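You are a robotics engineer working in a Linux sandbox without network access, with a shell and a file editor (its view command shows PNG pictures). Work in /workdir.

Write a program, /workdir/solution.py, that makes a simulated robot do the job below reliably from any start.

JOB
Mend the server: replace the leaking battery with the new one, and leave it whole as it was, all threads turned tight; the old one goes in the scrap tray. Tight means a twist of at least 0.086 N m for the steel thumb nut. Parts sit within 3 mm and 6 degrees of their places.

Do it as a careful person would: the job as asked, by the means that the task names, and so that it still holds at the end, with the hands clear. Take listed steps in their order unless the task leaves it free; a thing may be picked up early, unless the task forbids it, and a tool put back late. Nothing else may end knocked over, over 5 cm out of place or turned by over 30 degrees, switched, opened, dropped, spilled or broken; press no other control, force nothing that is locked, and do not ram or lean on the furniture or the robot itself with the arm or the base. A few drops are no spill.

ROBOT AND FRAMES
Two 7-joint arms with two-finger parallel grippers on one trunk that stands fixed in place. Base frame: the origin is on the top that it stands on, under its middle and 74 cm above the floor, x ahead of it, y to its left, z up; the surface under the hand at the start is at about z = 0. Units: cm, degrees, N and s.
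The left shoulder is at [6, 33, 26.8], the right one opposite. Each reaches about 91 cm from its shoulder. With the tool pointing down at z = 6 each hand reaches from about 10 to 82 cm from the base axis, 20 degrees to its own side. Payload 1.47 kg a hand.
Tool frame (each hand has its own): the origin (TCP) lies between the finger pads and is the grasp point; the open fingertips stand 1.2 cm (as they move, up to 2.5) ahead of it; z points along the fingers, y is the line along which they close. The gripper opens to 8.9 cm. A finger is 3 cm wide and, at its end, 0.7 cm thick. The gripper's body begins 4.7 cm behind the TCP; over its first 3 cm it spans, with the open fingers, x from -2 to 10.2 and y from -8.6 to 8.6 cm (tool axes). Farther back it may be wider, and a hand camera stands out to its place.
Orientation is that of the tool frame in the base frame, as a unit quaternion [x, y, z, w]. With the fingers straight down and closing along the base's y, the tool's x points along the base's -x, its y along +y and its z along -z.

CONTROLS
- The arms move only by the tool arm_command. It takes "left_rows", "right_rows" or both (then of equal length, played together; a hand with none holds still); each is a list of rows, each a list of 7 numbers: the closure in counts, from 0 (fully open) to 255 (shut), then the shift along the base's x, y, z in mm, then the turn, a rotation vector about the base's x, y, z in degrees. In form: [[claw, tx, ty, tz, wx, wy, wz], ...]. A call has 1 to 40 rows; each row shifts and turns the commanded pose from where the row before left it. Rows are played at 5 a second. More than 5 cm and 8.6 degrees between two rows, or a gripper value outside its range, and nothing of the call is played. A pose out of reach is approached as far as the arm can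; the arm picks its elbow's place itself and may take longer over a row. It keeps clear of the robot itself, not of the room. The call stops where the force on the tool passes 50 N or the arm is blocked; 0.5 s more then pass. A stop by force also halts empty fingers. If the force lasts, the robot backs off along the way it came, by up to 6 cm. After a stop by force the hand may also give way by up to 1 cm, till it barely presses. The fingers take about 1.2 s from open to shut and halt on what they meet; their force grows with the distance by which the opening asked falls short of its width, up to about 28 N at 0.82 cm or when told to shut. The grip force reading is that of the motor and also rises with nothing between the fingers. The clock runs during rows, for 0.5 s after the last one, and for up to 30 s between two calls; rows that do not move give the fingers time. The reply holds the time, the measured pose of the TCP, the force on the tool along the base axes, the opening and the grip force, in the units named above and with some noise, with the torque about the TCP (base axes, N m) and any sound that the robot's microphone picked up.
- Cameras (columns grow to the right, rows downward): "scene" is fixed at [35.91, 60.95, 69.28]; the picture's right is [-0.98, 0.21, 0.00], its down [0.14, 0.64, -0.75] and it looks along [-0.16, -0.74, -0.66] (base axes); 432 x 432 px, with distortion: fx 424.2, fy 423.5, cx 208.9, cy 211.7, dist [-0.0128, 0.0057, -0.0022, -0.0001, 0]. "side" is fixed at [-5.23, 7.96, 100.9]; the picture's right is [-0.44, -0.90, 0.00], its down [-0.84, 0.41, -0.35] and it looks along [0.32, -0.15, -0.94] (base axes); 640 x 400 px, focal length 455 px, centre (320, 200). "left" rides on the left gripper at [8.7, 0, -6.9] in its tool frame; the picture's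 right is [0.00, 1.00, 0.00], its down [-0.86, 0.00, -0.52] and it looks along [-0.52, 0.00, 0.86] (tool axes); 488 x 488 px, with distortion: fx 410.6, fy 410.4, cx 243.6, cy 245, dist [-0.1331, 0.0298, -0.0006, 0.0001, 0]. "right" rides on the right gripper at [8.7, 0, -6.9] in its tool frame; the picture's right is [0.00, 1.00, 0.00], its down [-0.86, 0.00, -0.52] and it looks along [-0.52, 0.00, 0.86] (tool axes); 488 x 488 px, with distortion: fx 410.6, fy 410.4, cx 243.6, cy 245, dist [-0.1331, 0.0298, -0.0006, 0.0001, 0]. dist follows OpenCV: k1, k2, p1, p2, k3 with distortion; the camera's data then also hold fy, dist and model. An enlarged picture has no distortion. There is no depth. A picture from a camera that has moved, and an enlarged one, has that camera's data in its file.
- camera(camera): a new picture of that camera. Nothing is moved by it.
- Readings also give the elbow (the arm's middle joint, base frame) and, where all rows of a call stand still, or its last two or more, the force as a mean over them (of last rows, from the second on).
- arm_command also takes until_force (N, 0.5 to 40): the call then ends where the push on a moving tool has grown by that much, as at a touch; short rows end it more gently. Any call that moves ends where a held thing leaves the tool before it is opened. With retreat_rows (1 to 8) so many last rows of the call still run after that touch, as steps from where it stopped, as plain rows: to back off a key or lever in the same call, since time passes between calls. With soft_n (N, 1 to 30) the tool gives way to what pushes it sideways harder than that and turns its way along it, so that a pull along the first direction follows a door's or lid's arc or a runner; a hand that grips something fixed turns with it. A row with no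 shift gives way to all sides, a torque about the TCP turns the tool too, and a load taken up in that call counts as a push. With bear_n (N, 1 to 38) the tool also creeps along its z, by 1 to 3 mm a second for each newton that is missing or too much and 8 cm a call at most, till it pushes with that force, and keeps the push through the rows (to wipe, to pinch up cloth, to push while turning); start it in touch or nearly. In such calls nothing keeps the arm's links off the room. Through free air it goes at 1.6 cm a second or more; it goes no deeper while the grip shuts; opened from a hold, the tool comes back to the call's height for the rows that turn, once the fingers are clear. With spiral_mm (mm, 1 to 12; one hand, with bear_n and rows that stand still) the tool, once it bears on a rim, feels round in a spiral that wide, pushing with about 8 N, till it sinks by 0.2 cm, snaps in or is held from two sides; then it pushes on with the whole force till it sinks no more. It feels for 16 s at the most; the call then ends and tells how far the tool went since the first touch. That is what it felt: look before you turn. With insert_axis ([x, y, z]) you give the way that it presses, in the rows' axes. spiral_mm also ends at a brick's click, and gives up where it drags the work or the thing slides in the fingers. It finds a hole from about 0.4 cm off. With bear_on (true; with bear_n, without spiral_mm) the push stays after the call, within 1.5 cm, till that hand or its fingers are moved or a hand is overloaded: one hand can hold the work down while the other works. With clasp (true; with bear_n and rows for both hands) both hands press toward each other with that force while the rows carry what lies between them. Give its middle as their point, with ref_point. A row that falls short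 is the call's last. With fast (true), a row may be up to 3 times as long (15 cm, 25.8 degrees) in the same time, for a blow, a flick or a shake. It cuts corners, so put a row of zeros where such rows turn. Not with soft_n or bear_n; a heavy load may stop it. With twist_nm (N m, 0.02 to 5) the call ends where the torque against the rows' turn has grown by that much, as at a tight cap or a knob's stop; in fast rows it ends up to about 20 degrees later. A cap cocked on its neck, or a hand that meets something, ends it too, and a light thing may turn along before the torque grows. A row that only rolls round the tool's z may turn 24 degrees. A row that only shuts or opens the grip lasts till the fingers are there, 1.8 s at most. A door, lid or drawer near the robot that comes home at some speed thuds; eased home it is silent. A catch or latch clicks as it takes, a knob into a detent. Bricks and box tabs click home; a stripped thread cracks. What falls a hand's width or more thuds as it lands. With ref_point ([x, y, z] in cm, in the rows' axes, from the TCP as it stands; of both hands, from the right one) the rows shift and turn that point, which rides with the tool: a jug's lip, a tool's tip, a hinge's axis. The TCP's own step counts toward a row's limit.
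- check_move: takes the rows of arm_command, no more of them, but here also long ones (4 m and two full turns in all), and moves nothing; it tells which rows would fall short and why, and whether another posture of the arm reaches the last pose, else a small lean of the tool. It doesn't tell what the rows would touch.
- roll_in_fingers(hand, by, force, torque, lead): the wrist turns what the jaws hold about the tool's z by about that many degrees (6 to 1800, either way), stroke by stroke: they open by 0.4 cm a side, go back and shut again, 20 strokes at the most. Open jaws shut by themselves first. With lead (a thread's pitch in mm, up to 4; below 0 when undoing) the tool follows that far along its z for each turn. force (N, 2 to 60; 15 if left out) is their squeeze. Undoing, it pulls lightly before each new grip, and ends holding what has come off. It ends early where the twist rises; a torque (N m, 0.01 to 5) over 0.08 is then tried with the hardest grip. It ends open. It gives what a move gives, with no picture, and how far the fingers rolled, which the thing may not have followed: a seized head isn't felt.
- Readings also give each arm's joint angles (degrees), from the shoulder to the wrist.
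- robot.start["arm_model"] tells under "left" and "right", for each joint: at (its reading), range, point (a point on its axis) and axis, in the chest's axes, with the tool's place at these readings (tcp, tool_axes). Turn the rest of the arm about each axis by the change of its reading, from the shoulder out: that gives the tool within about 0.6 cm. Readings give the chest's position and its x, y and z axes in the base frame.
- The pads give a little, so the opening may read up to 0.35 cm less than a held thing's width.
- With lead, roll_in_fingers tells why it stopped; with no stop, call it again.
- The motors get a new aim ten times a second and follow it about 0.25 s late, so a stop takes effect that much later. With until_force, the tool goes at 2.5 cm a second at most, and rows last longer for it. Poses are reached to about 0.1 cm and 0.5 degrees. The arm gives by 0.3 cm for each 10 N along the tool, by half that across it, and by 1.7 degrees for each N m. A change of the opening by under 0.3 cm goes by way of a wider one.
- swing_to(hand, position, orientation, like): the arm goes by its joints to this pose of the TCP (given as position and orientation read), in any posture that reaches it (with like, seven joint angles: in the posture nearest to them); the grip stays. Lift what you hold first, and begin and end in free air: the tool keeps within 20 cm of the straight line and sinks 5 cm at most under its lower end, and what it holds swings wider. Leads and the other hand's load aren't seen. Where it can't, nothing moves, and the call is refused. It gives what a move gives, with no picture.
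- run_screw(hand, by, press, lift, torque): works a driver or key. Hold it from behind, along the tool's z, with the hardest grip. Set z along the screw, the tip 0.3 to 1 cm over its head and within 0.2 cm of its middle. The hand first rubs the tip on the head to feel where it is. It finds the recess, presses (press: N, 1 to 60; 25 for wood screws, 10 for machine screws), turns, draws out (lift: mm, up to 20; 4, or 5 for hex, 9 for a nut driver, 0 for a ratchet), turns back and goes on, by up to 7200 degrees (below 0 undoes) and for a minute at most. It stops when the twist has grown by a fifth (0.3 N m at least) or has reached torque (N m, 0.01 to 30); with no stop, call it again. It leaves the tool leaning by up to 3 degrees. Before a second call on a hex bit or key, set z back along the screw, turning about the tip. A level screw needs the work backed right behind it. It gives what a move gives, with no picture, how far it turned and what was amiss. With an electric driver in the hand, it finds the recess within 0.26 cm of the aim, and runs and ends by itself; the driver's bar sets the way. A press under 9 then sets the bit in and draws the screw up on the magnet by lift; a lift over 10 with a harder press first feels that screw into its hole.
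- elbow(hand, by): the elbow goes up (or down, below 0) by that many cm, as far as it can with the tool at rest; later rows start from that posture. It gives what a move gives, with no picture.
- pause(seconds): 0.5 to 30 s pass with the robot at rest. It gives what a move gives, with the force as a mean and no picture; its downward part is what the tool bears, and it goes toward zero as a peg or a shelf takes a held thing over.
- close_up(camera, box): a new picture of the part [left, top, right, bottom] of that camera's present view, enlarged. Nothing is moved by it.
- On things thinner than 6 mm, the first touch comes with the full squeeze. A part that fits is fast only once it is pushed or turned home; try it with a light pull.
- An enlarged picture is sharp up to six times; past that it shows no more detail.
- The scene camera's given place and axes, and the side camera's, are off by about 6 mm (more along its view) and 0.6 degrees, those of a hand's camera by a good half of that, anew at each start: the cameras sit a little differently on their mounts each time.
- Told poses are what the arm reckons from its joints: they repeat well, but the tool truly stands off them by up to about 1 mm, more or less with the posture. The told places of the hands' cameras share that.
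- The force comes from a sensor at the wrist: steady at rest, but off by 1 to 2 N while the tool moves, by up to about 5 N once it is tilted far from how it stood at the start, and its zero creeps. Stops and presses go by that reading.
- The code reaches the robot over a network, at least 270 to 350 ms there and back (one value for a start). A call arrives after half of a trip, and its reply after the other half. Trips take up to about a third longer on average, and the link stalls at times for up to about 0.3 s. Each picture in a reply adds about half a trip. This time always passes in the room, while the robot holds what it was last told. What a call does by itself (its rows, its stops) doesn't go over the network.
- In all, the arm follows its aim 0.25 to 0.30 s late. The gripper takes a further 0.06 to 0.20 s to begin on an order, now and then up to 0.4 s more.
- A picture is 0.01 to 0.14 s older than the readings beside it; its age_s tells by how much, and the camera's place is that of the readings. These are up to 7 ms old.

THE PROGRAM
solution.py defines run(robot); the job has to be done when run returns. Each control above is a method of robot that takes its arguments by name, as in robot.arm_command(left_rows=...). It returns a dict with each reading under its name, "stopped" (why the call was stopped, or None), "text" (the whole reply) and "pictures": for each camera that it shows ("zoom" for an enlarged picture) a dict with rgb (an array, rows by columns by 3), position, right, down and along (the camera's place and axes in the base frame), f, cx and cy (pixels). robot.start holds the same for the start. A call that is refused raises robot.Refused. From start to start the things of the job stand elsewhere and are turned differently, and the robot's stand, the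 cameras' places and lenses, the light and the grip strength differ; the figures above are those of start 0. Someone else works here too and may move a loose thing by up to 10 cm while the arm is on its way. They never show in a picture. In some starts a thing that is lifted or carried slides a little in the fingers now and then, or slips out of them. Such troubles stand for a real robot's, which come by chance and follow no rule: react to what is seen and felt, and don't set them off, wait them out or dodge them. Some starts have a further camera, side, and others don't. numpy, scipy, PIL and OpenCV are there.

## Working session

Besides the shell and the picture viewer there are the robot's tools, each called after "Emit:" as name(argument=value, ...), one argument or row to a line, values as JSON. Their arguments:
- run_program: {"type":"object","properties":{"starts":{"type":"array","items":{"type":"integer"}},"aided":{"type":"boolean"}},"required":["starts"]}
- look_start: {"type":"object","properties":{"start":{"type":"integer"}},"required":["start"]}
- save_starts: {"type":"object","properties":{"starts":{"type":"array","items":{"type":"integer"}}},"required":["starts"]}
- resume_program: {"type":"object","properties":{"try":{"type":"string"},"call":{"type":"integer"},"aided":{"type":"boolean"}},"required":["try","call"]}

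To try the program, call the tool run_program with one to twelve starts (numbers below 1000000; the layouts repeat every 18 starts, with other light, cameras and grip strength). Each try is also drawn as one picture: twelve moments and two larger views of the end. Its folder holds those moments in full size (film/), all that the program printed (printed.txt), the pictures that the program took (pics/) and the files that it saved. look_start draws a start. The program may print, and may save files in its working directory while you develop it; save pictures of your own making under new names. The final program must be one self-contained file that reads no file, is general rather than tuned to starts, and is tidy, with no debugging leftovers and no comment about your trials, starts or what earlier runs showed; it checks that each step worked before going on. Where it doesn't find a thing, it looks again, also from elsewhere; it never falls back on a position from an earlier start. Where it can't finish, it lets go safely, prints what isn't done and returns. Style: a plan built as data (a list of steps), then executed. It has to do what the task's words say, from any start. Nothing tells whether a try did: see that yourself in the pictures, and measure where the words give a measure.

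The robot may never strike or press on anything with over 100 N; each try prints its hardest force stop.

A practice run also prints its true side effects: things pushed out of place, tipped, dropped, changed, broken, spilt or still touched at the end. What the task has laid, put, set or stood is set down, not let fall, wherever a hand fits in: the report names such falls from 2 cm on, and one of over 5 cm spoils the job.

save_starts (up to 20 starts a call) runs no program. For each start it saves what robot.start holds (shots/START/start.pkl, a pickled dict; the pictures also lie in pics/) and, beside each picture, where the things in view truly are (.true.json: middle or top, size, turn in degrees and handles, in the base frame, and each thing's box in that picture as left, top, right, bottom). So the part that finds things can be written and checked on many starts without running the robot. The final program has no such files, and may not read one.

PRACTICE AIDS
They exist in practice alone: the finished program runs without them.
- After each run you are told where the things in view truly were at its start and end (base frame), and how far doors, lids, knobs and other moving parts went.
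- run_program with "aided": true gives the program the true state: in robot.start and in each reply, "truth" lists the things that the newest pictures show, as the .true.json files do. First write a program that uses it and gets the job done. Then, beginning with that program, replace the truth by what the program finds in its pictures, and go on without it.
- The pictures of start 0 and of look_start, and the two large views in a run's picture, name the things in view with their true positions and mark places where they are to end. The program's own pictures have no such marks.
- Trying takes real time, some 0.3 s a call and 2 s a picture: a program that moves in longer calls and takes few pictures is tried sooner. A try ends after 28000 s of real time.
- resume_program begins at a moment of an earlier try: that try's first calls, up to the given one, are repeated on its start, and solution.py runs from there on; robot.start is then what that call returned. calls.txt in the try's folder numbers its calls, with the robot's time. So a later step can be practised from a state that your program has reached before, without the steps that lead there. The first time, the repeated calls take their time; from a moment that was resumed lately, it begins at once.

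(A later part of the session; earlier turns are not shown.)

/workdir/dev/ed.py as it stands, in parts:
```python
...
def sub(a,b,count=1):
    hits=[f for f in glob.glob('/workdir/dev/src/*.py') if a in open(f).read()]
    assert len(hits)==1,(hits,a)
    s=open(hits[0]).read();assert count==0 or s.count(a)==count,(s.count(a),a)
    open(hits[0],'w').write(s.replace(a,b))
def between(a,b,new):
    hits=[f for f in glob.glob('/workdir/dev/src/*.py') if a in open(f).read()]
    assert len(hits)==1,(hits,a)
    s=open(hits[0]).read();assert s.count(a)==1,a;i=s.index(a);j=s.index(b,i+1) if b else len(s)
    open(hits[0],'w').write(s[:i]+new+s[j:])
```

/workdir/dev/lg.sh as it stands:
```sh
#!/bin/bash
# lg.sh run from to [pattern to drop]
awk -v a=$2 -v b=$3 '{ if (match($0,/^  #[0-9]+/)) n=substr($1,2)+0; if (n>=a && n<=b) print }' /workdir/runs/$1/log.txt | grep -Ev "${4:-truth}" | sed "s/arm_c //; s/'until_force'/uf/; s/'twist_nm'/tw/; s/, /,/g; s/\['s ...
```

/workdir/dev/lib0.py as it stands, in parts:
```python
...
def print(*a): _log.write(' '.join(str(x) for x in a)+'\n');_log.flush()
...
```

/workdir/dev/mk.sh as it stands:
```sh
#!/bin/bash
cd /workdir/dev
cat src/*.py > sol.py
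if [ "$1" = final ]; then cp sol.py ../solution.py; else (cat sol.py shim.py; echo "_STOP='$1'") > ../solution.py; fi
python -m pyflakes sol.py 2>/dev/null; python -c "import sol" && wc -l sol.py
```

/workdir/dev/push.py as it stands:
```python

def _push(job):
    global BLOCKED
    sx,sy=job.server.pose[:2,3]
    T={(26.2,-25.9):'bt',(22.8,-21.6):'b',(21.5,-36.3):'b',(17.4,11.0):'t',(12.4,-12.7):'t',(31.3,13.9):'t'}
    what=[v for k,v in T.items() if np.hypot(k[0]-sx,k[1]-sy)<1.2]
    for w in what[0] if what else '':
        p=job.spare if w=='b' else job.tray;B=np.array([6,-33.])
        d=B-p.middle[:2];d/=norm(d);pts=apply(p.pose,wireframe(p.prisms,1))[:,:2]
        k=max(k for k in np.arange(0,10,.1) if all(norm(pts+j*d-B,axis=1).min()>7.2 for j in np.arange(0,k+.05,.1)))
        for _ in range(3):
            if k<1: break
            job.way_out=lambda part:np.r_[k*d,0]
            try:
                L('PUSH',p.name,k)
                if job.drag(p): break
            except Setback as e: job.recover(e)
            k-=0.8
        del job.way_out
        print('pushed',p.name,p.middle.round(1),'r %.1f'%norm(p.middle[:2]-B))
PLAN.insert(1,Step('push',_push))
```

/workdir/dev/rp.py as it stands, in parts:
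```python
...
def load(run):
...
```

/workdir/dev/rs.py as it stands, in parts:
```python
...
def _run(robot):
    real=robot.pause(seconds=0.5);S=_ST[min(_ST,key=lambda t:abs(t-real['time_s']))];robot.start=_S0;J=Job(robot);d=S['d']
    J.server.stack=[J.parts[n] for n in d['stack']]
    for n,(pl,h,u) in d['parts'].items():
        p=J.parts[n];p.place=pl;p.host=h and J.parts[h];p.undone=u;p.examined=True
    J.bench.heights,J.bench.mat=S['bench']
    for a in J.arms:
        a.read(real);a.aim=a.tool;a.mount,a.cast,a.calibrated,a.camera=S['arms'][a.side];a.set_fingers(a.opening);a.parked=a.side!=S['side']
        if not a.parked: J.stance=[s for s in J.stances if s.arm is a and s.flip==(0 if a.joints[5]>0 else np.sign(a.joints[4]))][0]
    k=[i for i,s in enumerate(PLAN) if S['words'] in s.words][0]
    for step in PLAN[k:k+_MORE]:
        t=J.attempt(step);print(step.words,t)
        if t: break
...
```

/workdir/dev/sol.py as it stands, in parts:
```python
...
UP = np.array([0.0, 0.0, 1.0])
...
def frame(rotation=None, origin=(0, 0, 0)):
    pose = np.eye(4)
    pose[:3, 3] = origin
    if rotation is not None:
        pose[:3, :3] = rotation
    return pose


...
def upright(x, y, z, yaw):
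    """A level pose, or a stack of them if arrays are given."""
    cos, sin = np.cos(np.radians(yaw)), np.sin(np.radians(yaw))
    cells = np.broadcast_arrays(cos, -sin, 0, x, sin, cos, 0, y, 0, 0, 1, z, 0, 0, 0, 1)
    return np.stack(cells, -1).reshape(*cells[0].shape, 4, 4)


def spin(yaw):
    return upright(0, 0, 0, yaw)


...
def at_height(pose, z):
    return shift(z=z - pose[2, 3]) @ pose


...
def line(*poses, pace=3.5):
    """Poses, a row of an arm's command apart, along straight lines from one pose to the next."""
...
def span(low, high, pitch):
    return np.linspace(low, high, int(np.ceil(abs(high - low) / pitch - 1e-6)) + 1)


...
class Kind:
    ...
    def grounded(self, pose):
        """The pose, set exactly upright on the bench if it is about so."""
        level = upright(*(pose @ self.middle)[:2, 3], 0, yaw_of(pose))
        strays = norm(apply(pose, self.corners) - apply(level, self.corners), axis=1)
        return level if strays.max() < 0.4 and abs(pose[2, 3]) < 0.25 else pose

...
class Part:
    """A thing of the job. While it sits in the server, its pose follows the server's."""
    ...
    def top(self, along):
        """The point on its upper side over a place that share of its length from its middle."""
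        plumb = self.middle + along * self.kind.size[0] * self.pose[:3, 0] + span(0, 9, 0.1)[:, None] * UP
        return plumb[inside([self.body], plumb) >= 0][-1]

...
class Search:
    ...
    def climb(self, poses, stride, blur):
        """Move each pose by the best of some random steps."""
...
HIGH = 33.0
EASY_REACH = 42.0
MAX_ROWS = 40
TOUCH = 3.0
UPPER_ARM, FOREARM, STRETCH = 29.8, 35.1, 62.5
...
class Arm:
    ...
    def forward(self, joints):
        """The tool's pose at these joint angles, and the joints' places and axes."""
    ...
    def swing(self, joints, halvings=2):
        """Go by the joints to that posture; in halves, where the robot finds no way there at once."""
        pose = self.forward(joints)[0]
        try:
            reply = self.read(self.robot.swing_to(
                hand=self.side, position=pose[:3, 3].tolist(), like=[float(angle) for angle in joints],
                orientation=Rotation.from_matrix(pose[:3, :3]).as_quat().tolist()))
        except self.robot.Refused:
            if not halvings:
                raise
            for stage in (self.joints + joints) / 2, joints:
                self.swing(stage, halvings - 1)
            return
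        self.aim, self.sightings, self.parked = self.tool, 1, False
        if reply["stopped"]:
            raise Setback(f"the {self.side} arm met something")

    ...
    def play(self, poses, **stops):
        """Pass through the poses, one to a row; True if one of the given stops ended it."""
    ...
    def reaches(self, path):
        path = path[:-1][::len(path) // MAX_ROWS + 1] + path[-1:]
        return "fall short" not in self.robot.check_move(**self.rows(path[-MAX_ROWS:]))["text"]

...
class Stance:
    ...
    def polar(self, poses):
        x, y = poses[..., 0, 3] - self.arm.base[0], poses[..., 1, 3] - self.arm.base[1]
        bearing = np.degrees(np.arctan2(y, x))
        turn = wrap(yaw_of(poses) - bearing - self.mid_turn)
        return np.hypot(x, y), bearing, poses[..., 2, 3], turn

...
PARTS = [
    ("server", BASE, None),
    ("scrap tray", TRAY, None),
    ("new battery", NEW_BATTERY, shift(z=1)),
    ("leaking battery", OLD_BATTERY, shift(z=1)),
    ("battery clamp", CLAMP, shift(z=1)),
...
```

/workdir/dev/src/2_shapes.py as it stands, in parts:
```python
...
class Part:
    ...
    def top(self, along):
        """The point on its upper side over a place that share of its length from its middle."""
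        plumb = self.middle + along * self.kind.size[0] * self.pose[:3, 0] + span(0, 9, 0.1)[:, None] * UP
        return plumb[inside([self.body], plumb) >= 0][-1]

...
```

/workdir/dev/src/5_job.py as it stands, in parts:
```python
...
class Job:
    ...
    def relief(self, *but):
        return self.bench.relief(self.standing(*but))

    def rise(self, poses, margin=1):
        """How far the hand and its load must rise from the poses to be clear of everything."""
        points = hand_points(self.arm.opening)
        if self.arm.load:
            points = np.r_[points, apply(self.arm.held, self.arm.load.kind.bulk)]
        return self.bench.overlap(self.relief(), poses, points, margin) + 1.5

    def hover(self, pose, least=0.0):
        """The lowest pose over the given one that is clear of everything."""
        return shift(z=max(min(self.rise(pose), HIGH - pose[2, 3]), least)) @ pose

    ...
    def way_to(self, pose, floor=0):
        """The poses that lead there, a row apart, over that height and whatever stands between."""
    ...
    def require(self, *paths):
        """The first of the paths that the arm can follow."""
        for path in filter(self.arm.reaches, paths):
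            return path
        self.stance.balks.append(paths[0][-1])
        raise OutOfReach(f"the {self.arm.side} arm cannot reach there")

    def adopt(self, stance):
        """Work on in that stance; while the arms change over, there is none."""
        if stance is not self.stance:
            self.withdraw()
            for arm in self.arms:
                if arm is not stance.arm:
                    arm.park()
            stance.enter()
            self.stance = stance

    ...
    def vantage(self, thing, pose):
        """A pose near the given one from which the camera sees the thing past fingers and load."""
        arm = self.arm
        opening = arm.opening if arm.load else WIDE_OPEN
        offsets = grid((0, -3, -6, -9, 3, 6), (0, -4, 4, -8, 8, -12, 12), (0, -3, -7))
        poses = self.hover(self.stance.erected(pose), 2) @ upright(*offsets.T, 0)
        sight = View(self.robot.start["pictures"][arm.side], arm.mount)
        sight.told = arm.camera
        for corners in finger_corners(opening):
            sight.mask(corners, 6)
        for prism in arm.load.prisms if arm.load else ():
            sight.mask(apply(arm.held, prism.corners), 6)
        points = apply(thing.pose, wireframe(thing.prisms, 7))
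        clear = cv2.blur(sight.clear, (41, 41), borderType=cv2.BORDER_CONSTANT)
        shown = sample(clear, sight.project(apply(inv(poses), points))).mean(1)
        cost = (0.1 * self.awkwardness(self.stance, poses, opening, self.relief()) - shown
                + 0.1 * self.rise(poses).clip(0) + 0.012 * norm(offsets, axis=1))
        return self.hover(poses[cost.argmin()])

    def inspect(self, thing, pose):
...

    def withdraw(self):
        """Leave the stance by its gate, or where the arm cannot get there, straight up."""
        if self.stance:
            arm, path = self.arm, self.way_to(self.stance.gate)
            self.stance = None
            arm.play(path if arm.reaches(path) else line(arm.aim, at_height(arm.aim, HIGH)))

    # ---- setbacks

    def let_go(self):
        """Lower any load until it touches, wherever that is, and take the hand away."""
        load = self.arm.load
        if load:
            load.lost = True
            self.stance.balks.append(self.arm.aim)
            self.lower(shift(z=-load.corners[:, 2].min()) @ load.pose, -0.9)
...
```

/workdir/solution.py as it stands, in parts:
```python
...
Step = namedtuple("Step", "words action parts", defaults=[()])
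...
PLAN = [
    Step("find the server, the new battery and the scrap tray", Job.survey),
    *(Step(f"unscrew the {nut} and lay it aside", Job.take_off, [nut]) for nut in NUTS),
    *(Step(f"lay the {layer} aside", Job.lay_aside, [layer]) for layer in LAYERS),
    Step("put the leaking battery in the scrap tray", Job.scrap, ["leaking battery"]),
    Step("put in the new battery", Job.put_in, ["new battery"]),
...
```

```bash
cd /workdir/dev; cp -r src old/src_044; W=200 ./lg.sh 042_start227 292 372 'sightings|truth|camer|fit|colour_sh' | grep -E "CHECK|SETBACK|^ >|STEP|choose|swing" | head -60; cat shim.py | head -120
```

```text
== STEP lay the battery clamp aside call 294
 = choose battery clamp -> 4.81 False rightF G1.8E <12.00 -18.48 0.00 y-30.0 t0.0,0.0> True 
 > adopt rightF
  #297 swing_to REFUSED it found no way there; nothing moved {'hand': 'right','position': [32.16295090390229,-6.827049096097735,32.99999999999997],'like': [-6.983648182489075,16.328624744535134,66.047
  #298 t601 swing r 0  <40.31 3.23 78.11 y-130.6 T22.2> w 4.4 F [2.2,0.9,-0.6] Tz 0.06 q [42,15,5,90,-2,-83,2] el [15,-24,54]  
  #299 t606 swing r 0  <32.10 -6.77 32.99 y-100.0 T179.9> w 4.4 F [0.4,-0.4,0.2] Tz 0.02 q [-7,17,67,90,165,-83,-19] el [17,-30,54]  
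 > calibrate server
 > inspect server <21.56 -36.48 5.51 y-95.4 T180.0>
  #300 CHECK right hand would fall short: row 18 (row 18: the arm would meet the robot's body; short by 0.8 cm and 0.0 degrees; another posture of the arm reaches the last pose)
  #301 CHECK right hand would fall short: row 18 (row 18: the arm would meet the robot's body; short by 0.8 cm and 0.0 degrees; another posture of the arm reaches the last pose)
  #302 CHECK right hand would fall short: row 18 (row 18: the arm would meet the robot's body; short by 1.2 cm and 0.0 degrees; another posture of the arm reaches the last pose)
!! SETBACK the right arm cannot reach there
 > recover the right arm cannot reach there
 = choose battery clamp -> 4.51 False rightF G1.8E <12.00 -18.48 0.00 y150.0 t0.0,0.0> True 
 > adopt rightF
 > calibrate server
 > inspect server <21.56 -36.48 5.51 y84.6 T180.0>
 > grasp battery clamp G1.8E
 > set_down battery clamp <12.00 -18.48 0.00 y150.0 t0.0,0.0>
 > poise <12.00 -18.48 0.00 y150.0 t0.0,0.0> 2.20
  #321 CHECK right hand would fall short: row 19 (row 19: the arm would meet the robot's body; short by 0.5 cm and 0.0 degrees; another posture of the arm reaches the last pose)
== STEP put the leaking battery in the scrap tray call 331
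 = choose leaking battery -> 5.09 False rightF G3.7E <28.64 -57.50 0.29 y-170.5 t0.0,-0.0> True 
 > adopt rightF
 > calibrate server
 > inspect server <21.60 -36.52 4.31 y-95.5 T179.9>
!! SETBACK the right arm did not get there
 > recover the right arm did not get there
 = choose leaking battery -> 5.59 False rightF G3.7E <28.64 -57.50 0.29 y-170.5 t0.0,-0.0> True 
 > adopt rightF
 > calibrate server
 > inspect server <21.60 -36.52 4.31 y-95.5 T179.9>
 > grasp leaking battery G3.7E
 > inspect scrap tray <28.59 -57.51 3.69 y-170.5 T180.0>
 > set_down leaking battery <28.72 -56.88 0.30 y-170.6 t-0.0,0.0>
 > poise <28.72 -56.88 0.30 y-170.6 t-0.0,0.0> 3.20
 > inspect leaking battery <28.69 -56.92 0.00 y-170.4 T180.0>
== STEP put in the new battery call 366
 = choose new battery -> 3.84 False rightF G3.7E <21.60 -36.48 0.94 y-95.5 t0.1,-0.0> True 
 > adopt rightF
  #369 swing_to REFUSED it found no way there; nothing moved {'hand': 'right','position': [32.16295090390227,-6.8270490960977455,33.0],'like': [97.02743893263029,16.32555385941843,-66.14832549334672,9
  #370 t738 swing r 0  <41.69 7.25 73.28 y-125.5 T26.5> w 8.83 F [1.7,0.9,-0.8] Tz 0.06 q [138,40,-112,113,-159,73,-141] el [-4,-18,50]  
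  #371 t743 swing r 0  <32.18 -6.83 32.98 y-169.9 T179.8> w 8.83 F [0.1,-0.2,0.3] Tz 0.03 q [97,17,-66,90,-165,-83,20] el [10,-22,54]  
 > calibrate new battery
 > inspect new battery <9.53 -51.46 3.37 y177.8 T180.0>


# ======== dev shim
import time as _time, traceback as _tb, pickle as _pk, functools as _ft
np.set_printoptions(precision=2,suppress=True,linewidth=200)
_log=open('log.txt','w');_S={'n':0,'t':0,'pic':0}
def L(*a): _log.write(' '.join(str(x) for x in a)+'\n');_log.flush()
def _f(x):
    if isinstance(x,Part): return x.name
    if isinstance(x,Grip): return 'G%.1f%s'%(x.width,'E'*int(x.exact))
    if isinstance(x,Choice): return ' '.join(map(_f,x))
    if isinstance(x,Stance): return x.arm.side+('F' if x.flipped else 'N')
    if isinstance(x,np.ndarray) and x.shape==(4,4):
        z=x[:3,2]*np.sign(x[2,2]);return '<%.2f %.2f %.2f y%.1f t%.1f,%.1f>'%(*x[:3,3],yaw_of(x),*np.degrees(z[:2])) if x[2,2]>.99 else '<%.2f %.2f %.2f y%.1f T%.1f>'%(*x[:3,3],yaw_of(x),np.degrees(np.arccos(max(x[2,2],-1))))
    if isinstance(x,np.ndarray) and x.size>8: return 'arr%s'%(x.shape,)
    if isinstance(x,(float,np.floating)): return '%.2f'%x
    if isinstance(x,(list,tuple)): 
        if len(x) and isinstance(x[0],View): return 'v'+','.join(str(getattr(v,'n','?')) for v in x[:7])
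        if len(x) and isinstance(x[0],Prism): return 'P%d'%len(x)
        return '('+' '.join(_f(y) for y in x[:4])+')'
    return str(x)
def _wrap(owner,name,pre=False,nargs=9):
    fn=owner[name] if isinstance(owner,dict) else getattr(owner,name)
    k=0 if isinstance(owner,dict) else 1
    def w(*a,**kw):
        if pre: L(' >',name,*map(_f,a[k:k+nargs]))
        t=_time.process_time();r=fn(*a,**kw);t=_time.process_time()-t
        if not pre or r is not None: L(' =',name,*map(_f,a[k:k+nargs]),'->',_f(r),'(%.1fs)'%t if t>1 else '')
        return r
    if isinstance(owner,dict): owner[name]=w
    else: setattr(owner,name,w)
class _Proxy:
    def __init__(s,r): s.r=r;s.start=r.start;s.Refused=r.Refused
    def __getattr__(s,name):
        def call(**kw):
            _S['n']+=1
            try: r=getattr(s.r,name)(**kw)
            except Exception as e: L('  #%d'%_S['n'],name,'REFUSED',e,str(kw)[:300]);raise
            h=kw.get('hand') or kw.get('camera') or ('left' if 'left_rows' in kw else 'right')
            if name=='check_move':
                if 'fall short' in r['text']: L('  #%d'%_S['n'],'CHECK',r['text'][:400])
            elif 'time_s' in r:
                T=frame(Rotation.from_quat(r[h+'_orientation']).as_matrix(),r[h+'_position'])
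                ex=[l for l in r['text'].split('\n') if l and not l.startswith(('left_','right_','chest','time_s','left joints','right joints','stopped','truth'))]
                L('  #%d'%_S['n'],'t%.0f'%r['time_s'],name[:5],h[0],len(kw.get(h+'_rows',[])),{k:v for k,v in kw.items() if k in('until_force','twist_nm','bear_n','spiral_mm','soft_n')} or '',_f(T),'w',r[h+'_gripper_width'],'F',r[h+'_contact_force'],'Tz',r[h+'_torque'][2],'q',[round(a) for a in r[h+'_joint angles']],'el',[round(a) for a in r[h+'_elbow']],('STOP '+r['stopped'][8:110]) if r['stopped'] else '',ex or '')
            if name in('camera','close_up') and r.get('truth'):
                t=r['truth'];t=t['things'] if isinstance(t,dict) else t
                L('  #%d'%_S['n'],'truth',[(o['name'].split()[-2][:4]+o['name'].split()[-1][:4],o['centre'],o['yaw'],o['tilt']) for o in t if 'centre' in o and o['name'] not in ('server leaflet','coffee mug')])
            return r
        return call
_vi=View.__init__
def _vinit(s,*a,**k): _vi(s,*a,**k);s.n=_S['n']
View.__init__=_vinit
_ap=Arm.picture
def _picture(s):
    v=_ap(s);job=_S['job']
    st={p.name:(p.place,p.host and p.host.name,p.undone) for p in job.parts.values()}
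    _pk.dump(dict(rgb=cv2.imencode('.png',v.rgb.astype(np.uint8))[1],told=v.told,mount=v.mount,cast=v.cast,focal=v.focal,centre=v.centre,lens=v.lens,tool=s.tool,opening=s.opening,side=s.side,cal=s.calibrated,load=s.load and s.load.name,held=s.held,parts=st,stack=[p.name for p in job.server.stack],n=_S['n']),_S['views']);_S['views'].flush()
    return v
Arm.picture=_picture
for _n in ('sightings','colour_share'): _wrap(globals(),_n,nargs=3)
_wrap(globals(),'fit',nargs=3)
for _n in 'adopt find views_round inspect calibrate grasp poise set_down insert recover give_up drag'.split():
    if hasattr(Job,_n): _wrap(Job,_n,True)
for _n in 'lower sits turns_tight take_hold lifts way_out'.split():
    if hasattr(Job,_n): _wrap(Job,_n)
_wrap(Job,'choose',nargs=1);_wrap(Search,'run',nargs=0);_wrap(Part,'found',nargs=1)
_mh=Job.measure_hold
def _mhold(s,*a):
    b=s.arm.held;r=_mh(s,*a);L(' = HOLD',s.arm.load.name,_f(b),'change',gap(b,s.arm.held),r);return r
Job.measure_hold=_mhold
def _sinit(s,*a): Exception.__init__(s,*a);L('!! SETBACK',*a);_S.setdefault('sb',[]).append('#%d %s'%(_S['n'],a[0]))
Setback.__init__=_sinit
_at=Job.attempt
def _attempt(s,step):
    _S['job']=s;L('== STEP',step.words,'call',_S['n'])
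    r=_at(s,step)
    _pk.dump((s.bench.heights,s.bench.mat),open('bench.pkl','wb'))
    if step.action is Job.survey: _pk.dump((s.bench.heights,s.bench.mat),open('bench0.pkl','wb'));L('limit',s.bench.right_limit,'casts',[a.cast for a in s.arms])
    L('mounts',[untwist(a.mount) for a in s.arms]) if step.action is Job.withdraw else 0
    if _STOP and _STOP in step.words: raise SystemExit
    return r
Job.attempt=_attempt
_run=run
def run(robot):
    _S['views']=open('views.pkl','wb');t=_time.time()
    try: _run(_Proxy(robot))
    except SystemExit: pass
    except Exception: L(_tb.format_exc());print(_tb.format_exc()[-600:])
    print('setbacks:',_S.get('sb',[])[:12],'cpu %.0f wall %.0f'%(_time.process_time(),_time.time()-t))
```

```bash
cd /workdir/dev; cat ed.py; cat > /tmp/e1.py <<'EOF'
from ed import *
sub('''        except self.robot.Refused:
            if not halvings:
                raise
            for stage in (self.joints + joints) / 2, joints:
''','''        except self.robot.Refused:
            halfway = (self.joints + joints) / 2
            x, y, z = self.forward(halfway)[0][:3, 3]
            if not halvings or z < HIGH or np.hypot(x, y) > SWING_ROOM:
                raise
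            for stage in halfway, joints:
''')
sub('''EASY_REACH = 42.0
''','''EASY_REACH = 42.0
SWING_ROOM = 62.0
''')
between('''    def withdraw(self):''','''    # ---- setbacks''','''    def withdraw(self):
        """Leave the stance by its gate, or where the arm cannot get there, from high up."""
        for _ in range(2 if self.stance else 0):
            path = self.way_to(self.stance.gate)
            if self.arm.reaches(path):
                self.arm.play(path)
                break
            self.climb()
        self.stance = None

''')
sub('''    def adopt(self, stance):''','''    def climb(self):
        """Raise the hand high, first drawing it as far toward an easy reach as the arm needs for that."""
        arm = self.arm
        radius, bearing, height, _ = self.stance.polar(arm.aim)
        poses = spin(bearing) @ upright(span(0, EASY_REACH - radius, 3), 0, 0, 0) @ spin(-bearing) @ arm.aim
        poses[:, 2, 3] = ndimage.maximum_filter1d((height + self.rise(poses).clip(0)).clip(0, HIGH), 3)
        arm.play(self.require(*(line(arm.aim, *poses[:index + 1], at_height(pose, HIGH))
                                for index, pose in enumerate(poses))))

    def adopt(self, stance):''')
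sub('''        cost = (0.1 * self.awkwardness(self.stance, poses, opening, self.relief()) - shown
                + 0.1 * self.rise(poses).clip(0) + 0.012 * norm(offsets, axis=1))
        return self.hover(poses[cost.argmin()])
''','''        cost = 0.1 * self.rise(poses).clip(0) + 0.012 * norm(offsets, axis=1) - shown
        awkwardness = self.awkwardness(self.stance, poses, opening, self.relief())
        best = [self.hover(poses[(cost + weight * awkwardness).argmin()]) for weight in (0.1, 0.3, 0.6)]
        return next((pose for pose in best if arm.reaches(self.way_to(pose))), best[0])
''')
sub("span(0, 9, 0.1)[:, None] * UP","span(-3, 9, 0.1)[:, None] * UP")
EOF
python /tmp/e1.py 2>&1 || PYTHONPATH=. python /tmp/e1.py; grep -n "def withdraw" -A14 src/5_job.py; ./mk.sh ""; grep -n "TRAY" src/2_shapes.py
```

```text
import glob
def sub(a,b,count=1):
    hits=[f for f in glob.glob('/workdir/dev/src/*.py') if a in open(f).read()]
    assert len(hits)==1,(hits,a)
    s=open(hits[0]).read();assert count==0 or s.count(a)==count,(s.count(a),a)
    open(hits[0],'w').write(s.replace(a,b))
def between(a,b,new):
    hits=[f for f in glob.glob('/workdir/dev/src/*.py') if a in open(f).read()]
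    assert len(hits)==1,(hits,a)
    s=open(hits[0]).read();assert s.count(a)==1,a;i=s.index(a);j=s.index(b,i+1) if b else len(s)
    open(hits[0],'w').write(s[:i]+new+s[j:])
Traceback (most recent call last):
  File "/tmp/e1.py", line 1, in <module>
    from ed import *
ModuleNotFoundError: No module named 'ed'
774:    def withdraw(self):
775-        """Leave the stance by its gate, or where the arm cannot get there, from high up."""
776-        for _ in range(2 if self.stance else 0):
777-            path = self.way_to(self.stance.gate)
778-            if self.arm.reaches(path):
779-                self.arm.play(path)
780-                break
781-            self.climb()
782-        self.stance = None
783-
784-    # ---- setbacks
785-
786-    def let_go(self):
787-        """Lower any load until it touches, wherever that is, and take the hand away."""
788-        load = self.arm.load
2119 sol.py
262:TRAY = Kind(
265:TRAY_WALLS = [*(slab(12.7, 0.3, 0, 2.9, y=y) for y in (-4.7, 4.7)),
305:        return self.pose, TRAY_WALLS if self.kind is TRAY else self.prisms
```

```bash
cd /workdir/dev; sed -n 258,270p src/2_shapes.py; cat > t35.py <<'EOF'
from sol import *
rng=np.random.default_rng(0)
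for n,k,s in PARTS[1:]:
    p=Part(n,k,s);bad=0
    poses=[r for r in (k.rests if s is not None else [np.eye(4)])]+[k.grounded(frame(Rotation.random(random_state=i).as_matrix(),(0,0,3))) for i in range(200 if s is not None else 0)]
    for r in poses:
        p.place=r
        for a in (-.25,0,.25):
            try: p.top(a)
            except IndexError: bad+=1
    print(n,len(poses),bad)
EOF
python t35.py; python rs.py "044_start249:111:unscrew the left"
```

```text
     ("not grey", field(3.6, 3.6, 1.3, (2.8, 2.8)))],
    holds((0, 0, 0.32), NUT_WIDTH, range(0, 360, 45)) + pinches((0, 0, 0.65), 1.3, ALONG_Z)
    + [grip for yaw in (0, 45, 90, 135) for grip in pinches((0, 0, 0.8), NUT_WIDTH, (0, 0, yaw))],
    entry=0.9)
TRAY = Kind(
    [slab(12.7, 9.7, 0, 2.9), slab(12.1, 9.1, 2.9, 2.9, weight=0.2)],
    [("red", field(12.2, 9.2, 2.9, (8, 5))), ("not red", field(16, 13, 2.9, (14, 11)))])
TRAY_WALLS = [*(slab(12.7, 0.3, 0, 2.9, y=y) for y in (-4.7, 4.7)),
              *(slab(0.3, 9.7, 0, 2.9, x=x) for x in (-6.2, 6.2)), slab(12.7, 9.7, 0, 0.3)]

ROUNDED = OLD_BATTERY, NEW_BATTERY

# Patches that tell front from back: window and stripe, the side without ports, the longer line.
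scrap tray 1 0
new battery 204 0
leaking battery 204 0
battery clamp 204 0
main board 204 0
drive board 204 0
cover 207 0
left nut 204 0
right nut 204 0
```

Emit:
resume_program(
  try="044_start249",
  call=111,
  aided=true,
)

```text
start 249: the program ran to its end; ended at 419 s after 109 calls; force stops 0; side effects: none; picture: runs/045_start249/film.png
truly, at the start (base frame, cm): server base middle [22.8, -21.6, 4.4], turned -77.0 degrees; new battery middle [21.1, -37.0, 1.0], turned -16.0 degrees; main board middle [22.8, -21.6, 4.9], turned -77.0 degrees; server cover middle [22.8, -21.6, 5.7], turned -77.0 degrees; steel thumb nut middle [21.6, -16.2, 8.5], turned -77.0 degrees; steel thumb nut middle [24.0, -26.9, 8.5], turned -77.0 degrees; server leaflet middle [48.4, -19.3, 13.3], turned -102.0 degrees; scrap tray middle [14.9, -51.8, 1.5], turned -28.0 degrees; coffee mug middle [47.0, 17.0, 4.8], turned 168.0 degrees
truly, at the end (base frame, cm): server base middle [22.8, -21.6, 4.4], turned -77.0 degrees; new battery middle [18.5, -36.4, 1.0], turned -17.0 degrees; main board middle [22.8, -21.6, 4.9], turned -77.0 degrees; server cover middle [22.8, -21.6, 5.7], turned -77.0 degrees; steel thumb nut middle [38.0, -21.7, 0.7], turned 6.0 degrees; steel thumb nut middle [24.0, -26.9, 8.5], turned -77.0 degrees; server leaflet middle [49.9, -19.9, 13.3], turned -100.0 degrees; scrap tray middle [14.9, -51.8, 1.5], turned -28.0 degrees; coffee mug middle [47.0, 17.0, 4.8], turned 168.0 degrees
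unscrew the left nut and lay it aside None
setbacks: [] cpu 17 wall 293
```

```bash
cd /workdir/dev; W=190 ./lg.sh 045_start249 0 50 'sightings|truth|camer|fit|colour_sh' | head -40; python - <<'EOF'
import pickle,numpy as np
for f in('bench0','bench'):
    h,_=pickle.load(open(f'/workdir/runs/044_start249/{f}.pkl','rb'))
    print(f);print(h[15+40:15+56:2,100-32:100-6:2].astype(int))
EOF
```

```text
  #1 t202 pause r 0  <17.23 -36.39 7.77 y-59.9 T149.9> w 0.25 F [0.6,0.0,-0.1] Tz 0.03 q [-113,70,95,156,134,-69,-88] el [0,-60,37]  
== STEP unscrew the left nut and lay it aside call 1
 > adopt leftN
 > calibrate server
  #4 t212 l 40  <19.79 5.73 60.20 y-91.2 T179.9> w 8.88 F [-0.3,-0.8,0.0] Tz -0.01 q [63,-6,0,54,0,131,-28] el [7,31,56]  
  #5 t217 l 21  <17.71 -16.68 23.46 y135.1 T179.7> w 8.88 F [-0.3,-0.2,0.4] Tz 0.0 q [78,8,-2,107,0,66,-148] el [8,24,55]  
  #7 CHECK left hand would fall short: row 21,22,23,24,25 (row 21: the arm would meet the other arm; short by 0.6 cm and 8.0 degrees; another posture of the arm reaches the last pose)
  #10 t224 l 25  <25.03 -23.89 23.45 y-59.7 T179.9> w 8.88 F [-0.7,-0.2,0.4] Tz 0.0 q [91,28,-26,82,12,74,4] el [8,15,51]  
  #14 t231 l 21  <24.54 -14.91 23.43 y75.0 T179.8> w 8.88 F [0.3,-0.2,0.3] Tz 0.0 q [111,11,-45,106,9,66,138] el [6,23,55]  
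  #18 t234 l 7  <22.49 -22.60 14.43 y75.0 T179.8> w 8.88 F [-0.2,-0.5,0.4] Tz 0.0 q [107,32,-41,96,23,61,134] el [4,14,50]  
  #22 t240 l 18  <21.88 -21.20 14.45 y-30.1 T179.9> w 8.88 F [-0.2,-0.3,0.1] Tz 0.0 q [93,24,-22,101,11,57,36] el [7,16,51]  
  #26 t246 l 16  <23.20 -20.86 14.49 y-119.7 T179.9> w 8.88 F [-0.2,-0.2,0.2] Tz 0.0 q [79,23,-8,101,4,56,-50] el [10,17,52]  
  #30 t252 l 18  <23.42 -22.38 14.44 y135.1 T179.8> w 8.88 F [-0.3,-0.1,0.3] Tz 0.0 q [67,26,7,97,-4,58,-150] el [12,17,51]  
 > inspect server <21.53 -16.24 10.61 y157.5 T180.0>
  #36 t258 l 7  <24.25 -17.47 16.14 y157.7 T179.6> w 8.88 F [-0.1,-0.4,0.0] Tz 0.0 q [66,16,4,108,-2,56,-131] el [11,21,53]  
 > grasp left nut G2.1E
  #38 t261 l 1  <24.25 -17.49 16.13 y157.6 T179.6> w 3.52 F [-0.5,-0.4,0.4] Tz 0.0 q [66,16,4,108,-2,56,-131] el [11,21,53]  
  #40 t263 l 7  <21.49 -16.30 14.39 y137.4 T179.7> w 3.52 F [-0.6,-0.2,0.2] Tz 0.01 q [65,14,8,113,-3,53,-148] el [11,22,54]  
  #42 t266 l 6 {uf: 9.0} <21.51 -16.35 12.06 y137.4 T179.7> w 3.52 F [-0.4,0.0,0.5] Tz 0.0 q [65,17,8,115,-3,49,-148] el [11,21,53]  
  #43 t267 l 2 {uf: 9.0} <21.51 -16.36 12.09 y137.4 T179.7> w 3.52 F [-0.3,-0.2,0.4] Tz 0.0 q [65,17,8,115,-3,49,-148] el [11,21,53]  
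  #44 t268 l 2 {uf: 9.0} <21.51 -16.21 12.07 y137.4 T179.7> w 3.52 F [-0.4,-0.4,0.2] Tz 0.01 q [65,16,8,115,-3,49,-148] el [11,21,53]  
  #45 t270 l 1  <21.53 -16.23 12.10 y137.4 T179.6> w 3.52 F [-0.4,-0.1,-0.4] Tz 0.01 q [65,16,8,116,-3,48,-148] el [11,21,53]  
  #46 t272 l 5 {uf: 6.0} <21.57 -16.22 10.65 y137.4 T179.6> w 3.52 F [-0.2,0.1,0.2] Tz 0.01 q [64,17,8,116,-3,46,-148] el [11,20,53]  
  #47 t273 l 1  <21.62 -16.19 10.68 y137.5 T179.6> w 2.2 F [1.7,1.9,0.9] Tz 0.02 q [64,17,8,116,-3,46,-148] el [11,20,53]  
 = take_hold left nut 1 -> 300.00 (2.9s)
  #48 t277 l 15 {tw: 1.0} <21.51 -16.20 10.74 y77.7 T179.5> w 2.2 F [-0.6,3.3,1.0] Tz -0.01 q [106,21,-36,116,17,48,138] el [5,18,53]  
  #49 t282 l 15  <21.55 -16.25 10.75 y137.5 T179.6> w 3.08 F [-0.2,-0.5,0.3] Tz 0.0 q [66,17,7,116,-3,46,-148] el [11,20,53]  
  #50 t286 l 15 {tw: 0.14} <21.48 -16.26 10.80 y77.7 T179.6> w 2.12 F [-0.4,1.0,0.6] Tz 0.01 q [105,21,-35,115,16,49,138] el [5,18,53]  
bench0
[[14 14 14 10 10 10  7  7  4  0  0  0  0]
 [23 18 18 18 18 14 14 14 10 10  7  7  7]
 [36 36 23 23 23 23 18 18 36 36 18 36 14]
 [36 36 36 36 36 36 23 36 36 36 36 36 36]
 [36 36 36 36 36 36 36 36 36 36 36 36 36]
 [36 36 36 36 36 36 36 36 36 36 36  4  4]
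 [36 36 36 36 36 36 36 36 36 36 36 36 36]
 [36 18 36 36 36 36 36 36 36 36 36 36  2]]
bench
[[ 0  0  0  0  0  0  0  0  0  0  0  0  0]
 [ 0  0  0  0  0  0  0  0  0  0  0  0  0]
 [ 0  0  0  0  0  0  0  0  0  0  0  0  0]
 [ 0  0  0  0  0  0  0  0  0  0  0  0  0]
 [ 0  0  0  0  0  0  0  0  0 36 36 36 36]
 [ 0  0  0  0  0 36 36 36 36 36 36  4  4]
 [ 0 36 36 36 36 36 36 36 36 36 36 36 36]
 [36 18 36 36 36 36 36 36 36 36 36 36  2]]
```

```bash
cd /workdir/dev; ./mk.sh ""; sed 's/bench.pkl/bench0.pkl/' rs.py > rs0.py; python rs0.py "044_start249:111:take the hands"; sed -i "s/;robot.start=_S0;J=Job(robot)/;S['side']='right';robot.start=_S0;J=Job(robot)/" ../solution.py; cat >> ../solution.py <<'EOF'
PLAN.append(Step('park',lambda j:j.adopt(j.stances[1])));_MORE=2
EOF
```

```text
2119 sol.py
```

Emit:
resume_program(
  try="044_start249",
  call=111,
  aided=true,
)

```text
start 249: the program ran to its end; ended at 220 s after 10 calls; force stops 0; side effects: none; picture: runs/046_start249/film.png
truly, at the start (base frame, cm): server base middle [22.8, -21.6, 4.4], turned -77.0 degrees; new battery middle [21.1, -37.0, 1.0], turned -16.0 degrees; main board middle [22.8, -21.6, 4.9], turned -77.0 degrees; server cover middle [22.8, -21.6, 5.7], turned -77.0 degrees; steel thumb nut middle [21.6, -16.2, 8.5], turned -77.0 degrees; steel thumb nut middle [24.0, -26.9, 8.5], turned -77.0 degrees; server leaflet middle [48.4, -19.3, 13.3], turned -102.0 degrees; scrap tray middle [14.9, -51.8, 1.5], turned -28.0 degrees; coffee mug middle [47.0, 17.0, 4.8], turned 168.0 degrees
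truly, at the end (base frame, cm): server base middle [22.8, -21.6, 4.4], turned -77.0 degrees; new battery middle [18.5, -36.4, 1.0], turned -17.0 degrees; main board middle [22.8, -21.6, 4.9], turned -77.0 degrees; server cover middle [22.8, -21.6, 5.7], turned -77.0 degrees; steel thumb nut middle [21.6, -16.2, 8.5], turned -77.0 degrees; steel thumb nut middle [24.0, -26.9, 8.5], turned -77.0 degrees; coffee mug middle [47.0, 17.0, 4.8], turned 168.0 degrees; server leaflet middle [48.4, -19.3, 13.3], turned -102.0 degrees
take the hands clear None
park None
setbacks: [] cpu 1 wall 13
```

```bash
cd /workdir/dev; W=220 ./lg.sh 046_start249 0 50 'sightings|truth|camer|fit|colour_sh' | head -40
```

```text
  #1 t202 pause r 0  <17.23 -36.39 7.77 y-59.9 T149.9> w 0.25 F [0.6,0.0,-0.1] Tz 0.03 q [-113,70,95,156,134,-69,-88] el [0,-60,37]  
== STEP take the hands clear call 1
  #2 CHECK right hand would fall short: row 1 (row 1: the arm would meet the robot's body; short by 1.3 cm and 0.0 degrees; another posture of the arm reaches the last pose)
  #3 CHECK right hand would fall short: row 2,3,4,5,6,7,8,9 (row 2: the arm would meet the robot's body; short by 1.3 cm and 0.0 degrees; another posture of the arm reaches the last pose)
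  #4 CHECK right hand would fall short: row 5,6,7,8,9,10 (row 5: the arm would meet the robot's body; short by 3.1 cm and 0.0 degrees; another posture of the arm reaches the last pose)
  #6 t206 r 11  <22.52 -37.97 32.98 y-59.7 T149.9> w 0.25 F [0.3,0.0,0.0] Tz 0.01 q [-111,52,123,123,169,-95,-94] el [2,-55,47]  
  #8 t212 r 23  <32.18 -6.82 33.00 y-99.7 T179.9> w 0.2 F [0.7,-0.1,-0.1] Tz -0.02 q [-10,19,73,91,161,-84,-17] el [18,-30,54]  
mounts [array([0.,0.,0.,0.,0.,0.]),array([0.,0.,0.,0.,0.,0.])]
== STEP park call 8
 > adopt leftN
  #9 t216 swing r 0  <12.85 -21.30 114.67 y-120.0 T44.0> w 0.2 F [0.5,-0.1,-0.5] Tz 0.15 q [43,-8,5,21,14,31,-4] el [7,-32,56]  
  #10 t219 swing l 0  <35.71 3.33 33.00 y-45.0 T179.9> w 8.88 F [-0.6,-0.4,-0.1] Tz 0.01 q [44,-12,1,112,0,79,0] el [5,33,57]  
```

```bash
cd /workdir/dev; ./mk.sh ""; cat push.py >> ../solution.py; cp -r src old/src_047
```

```text
2119 sol.py
```

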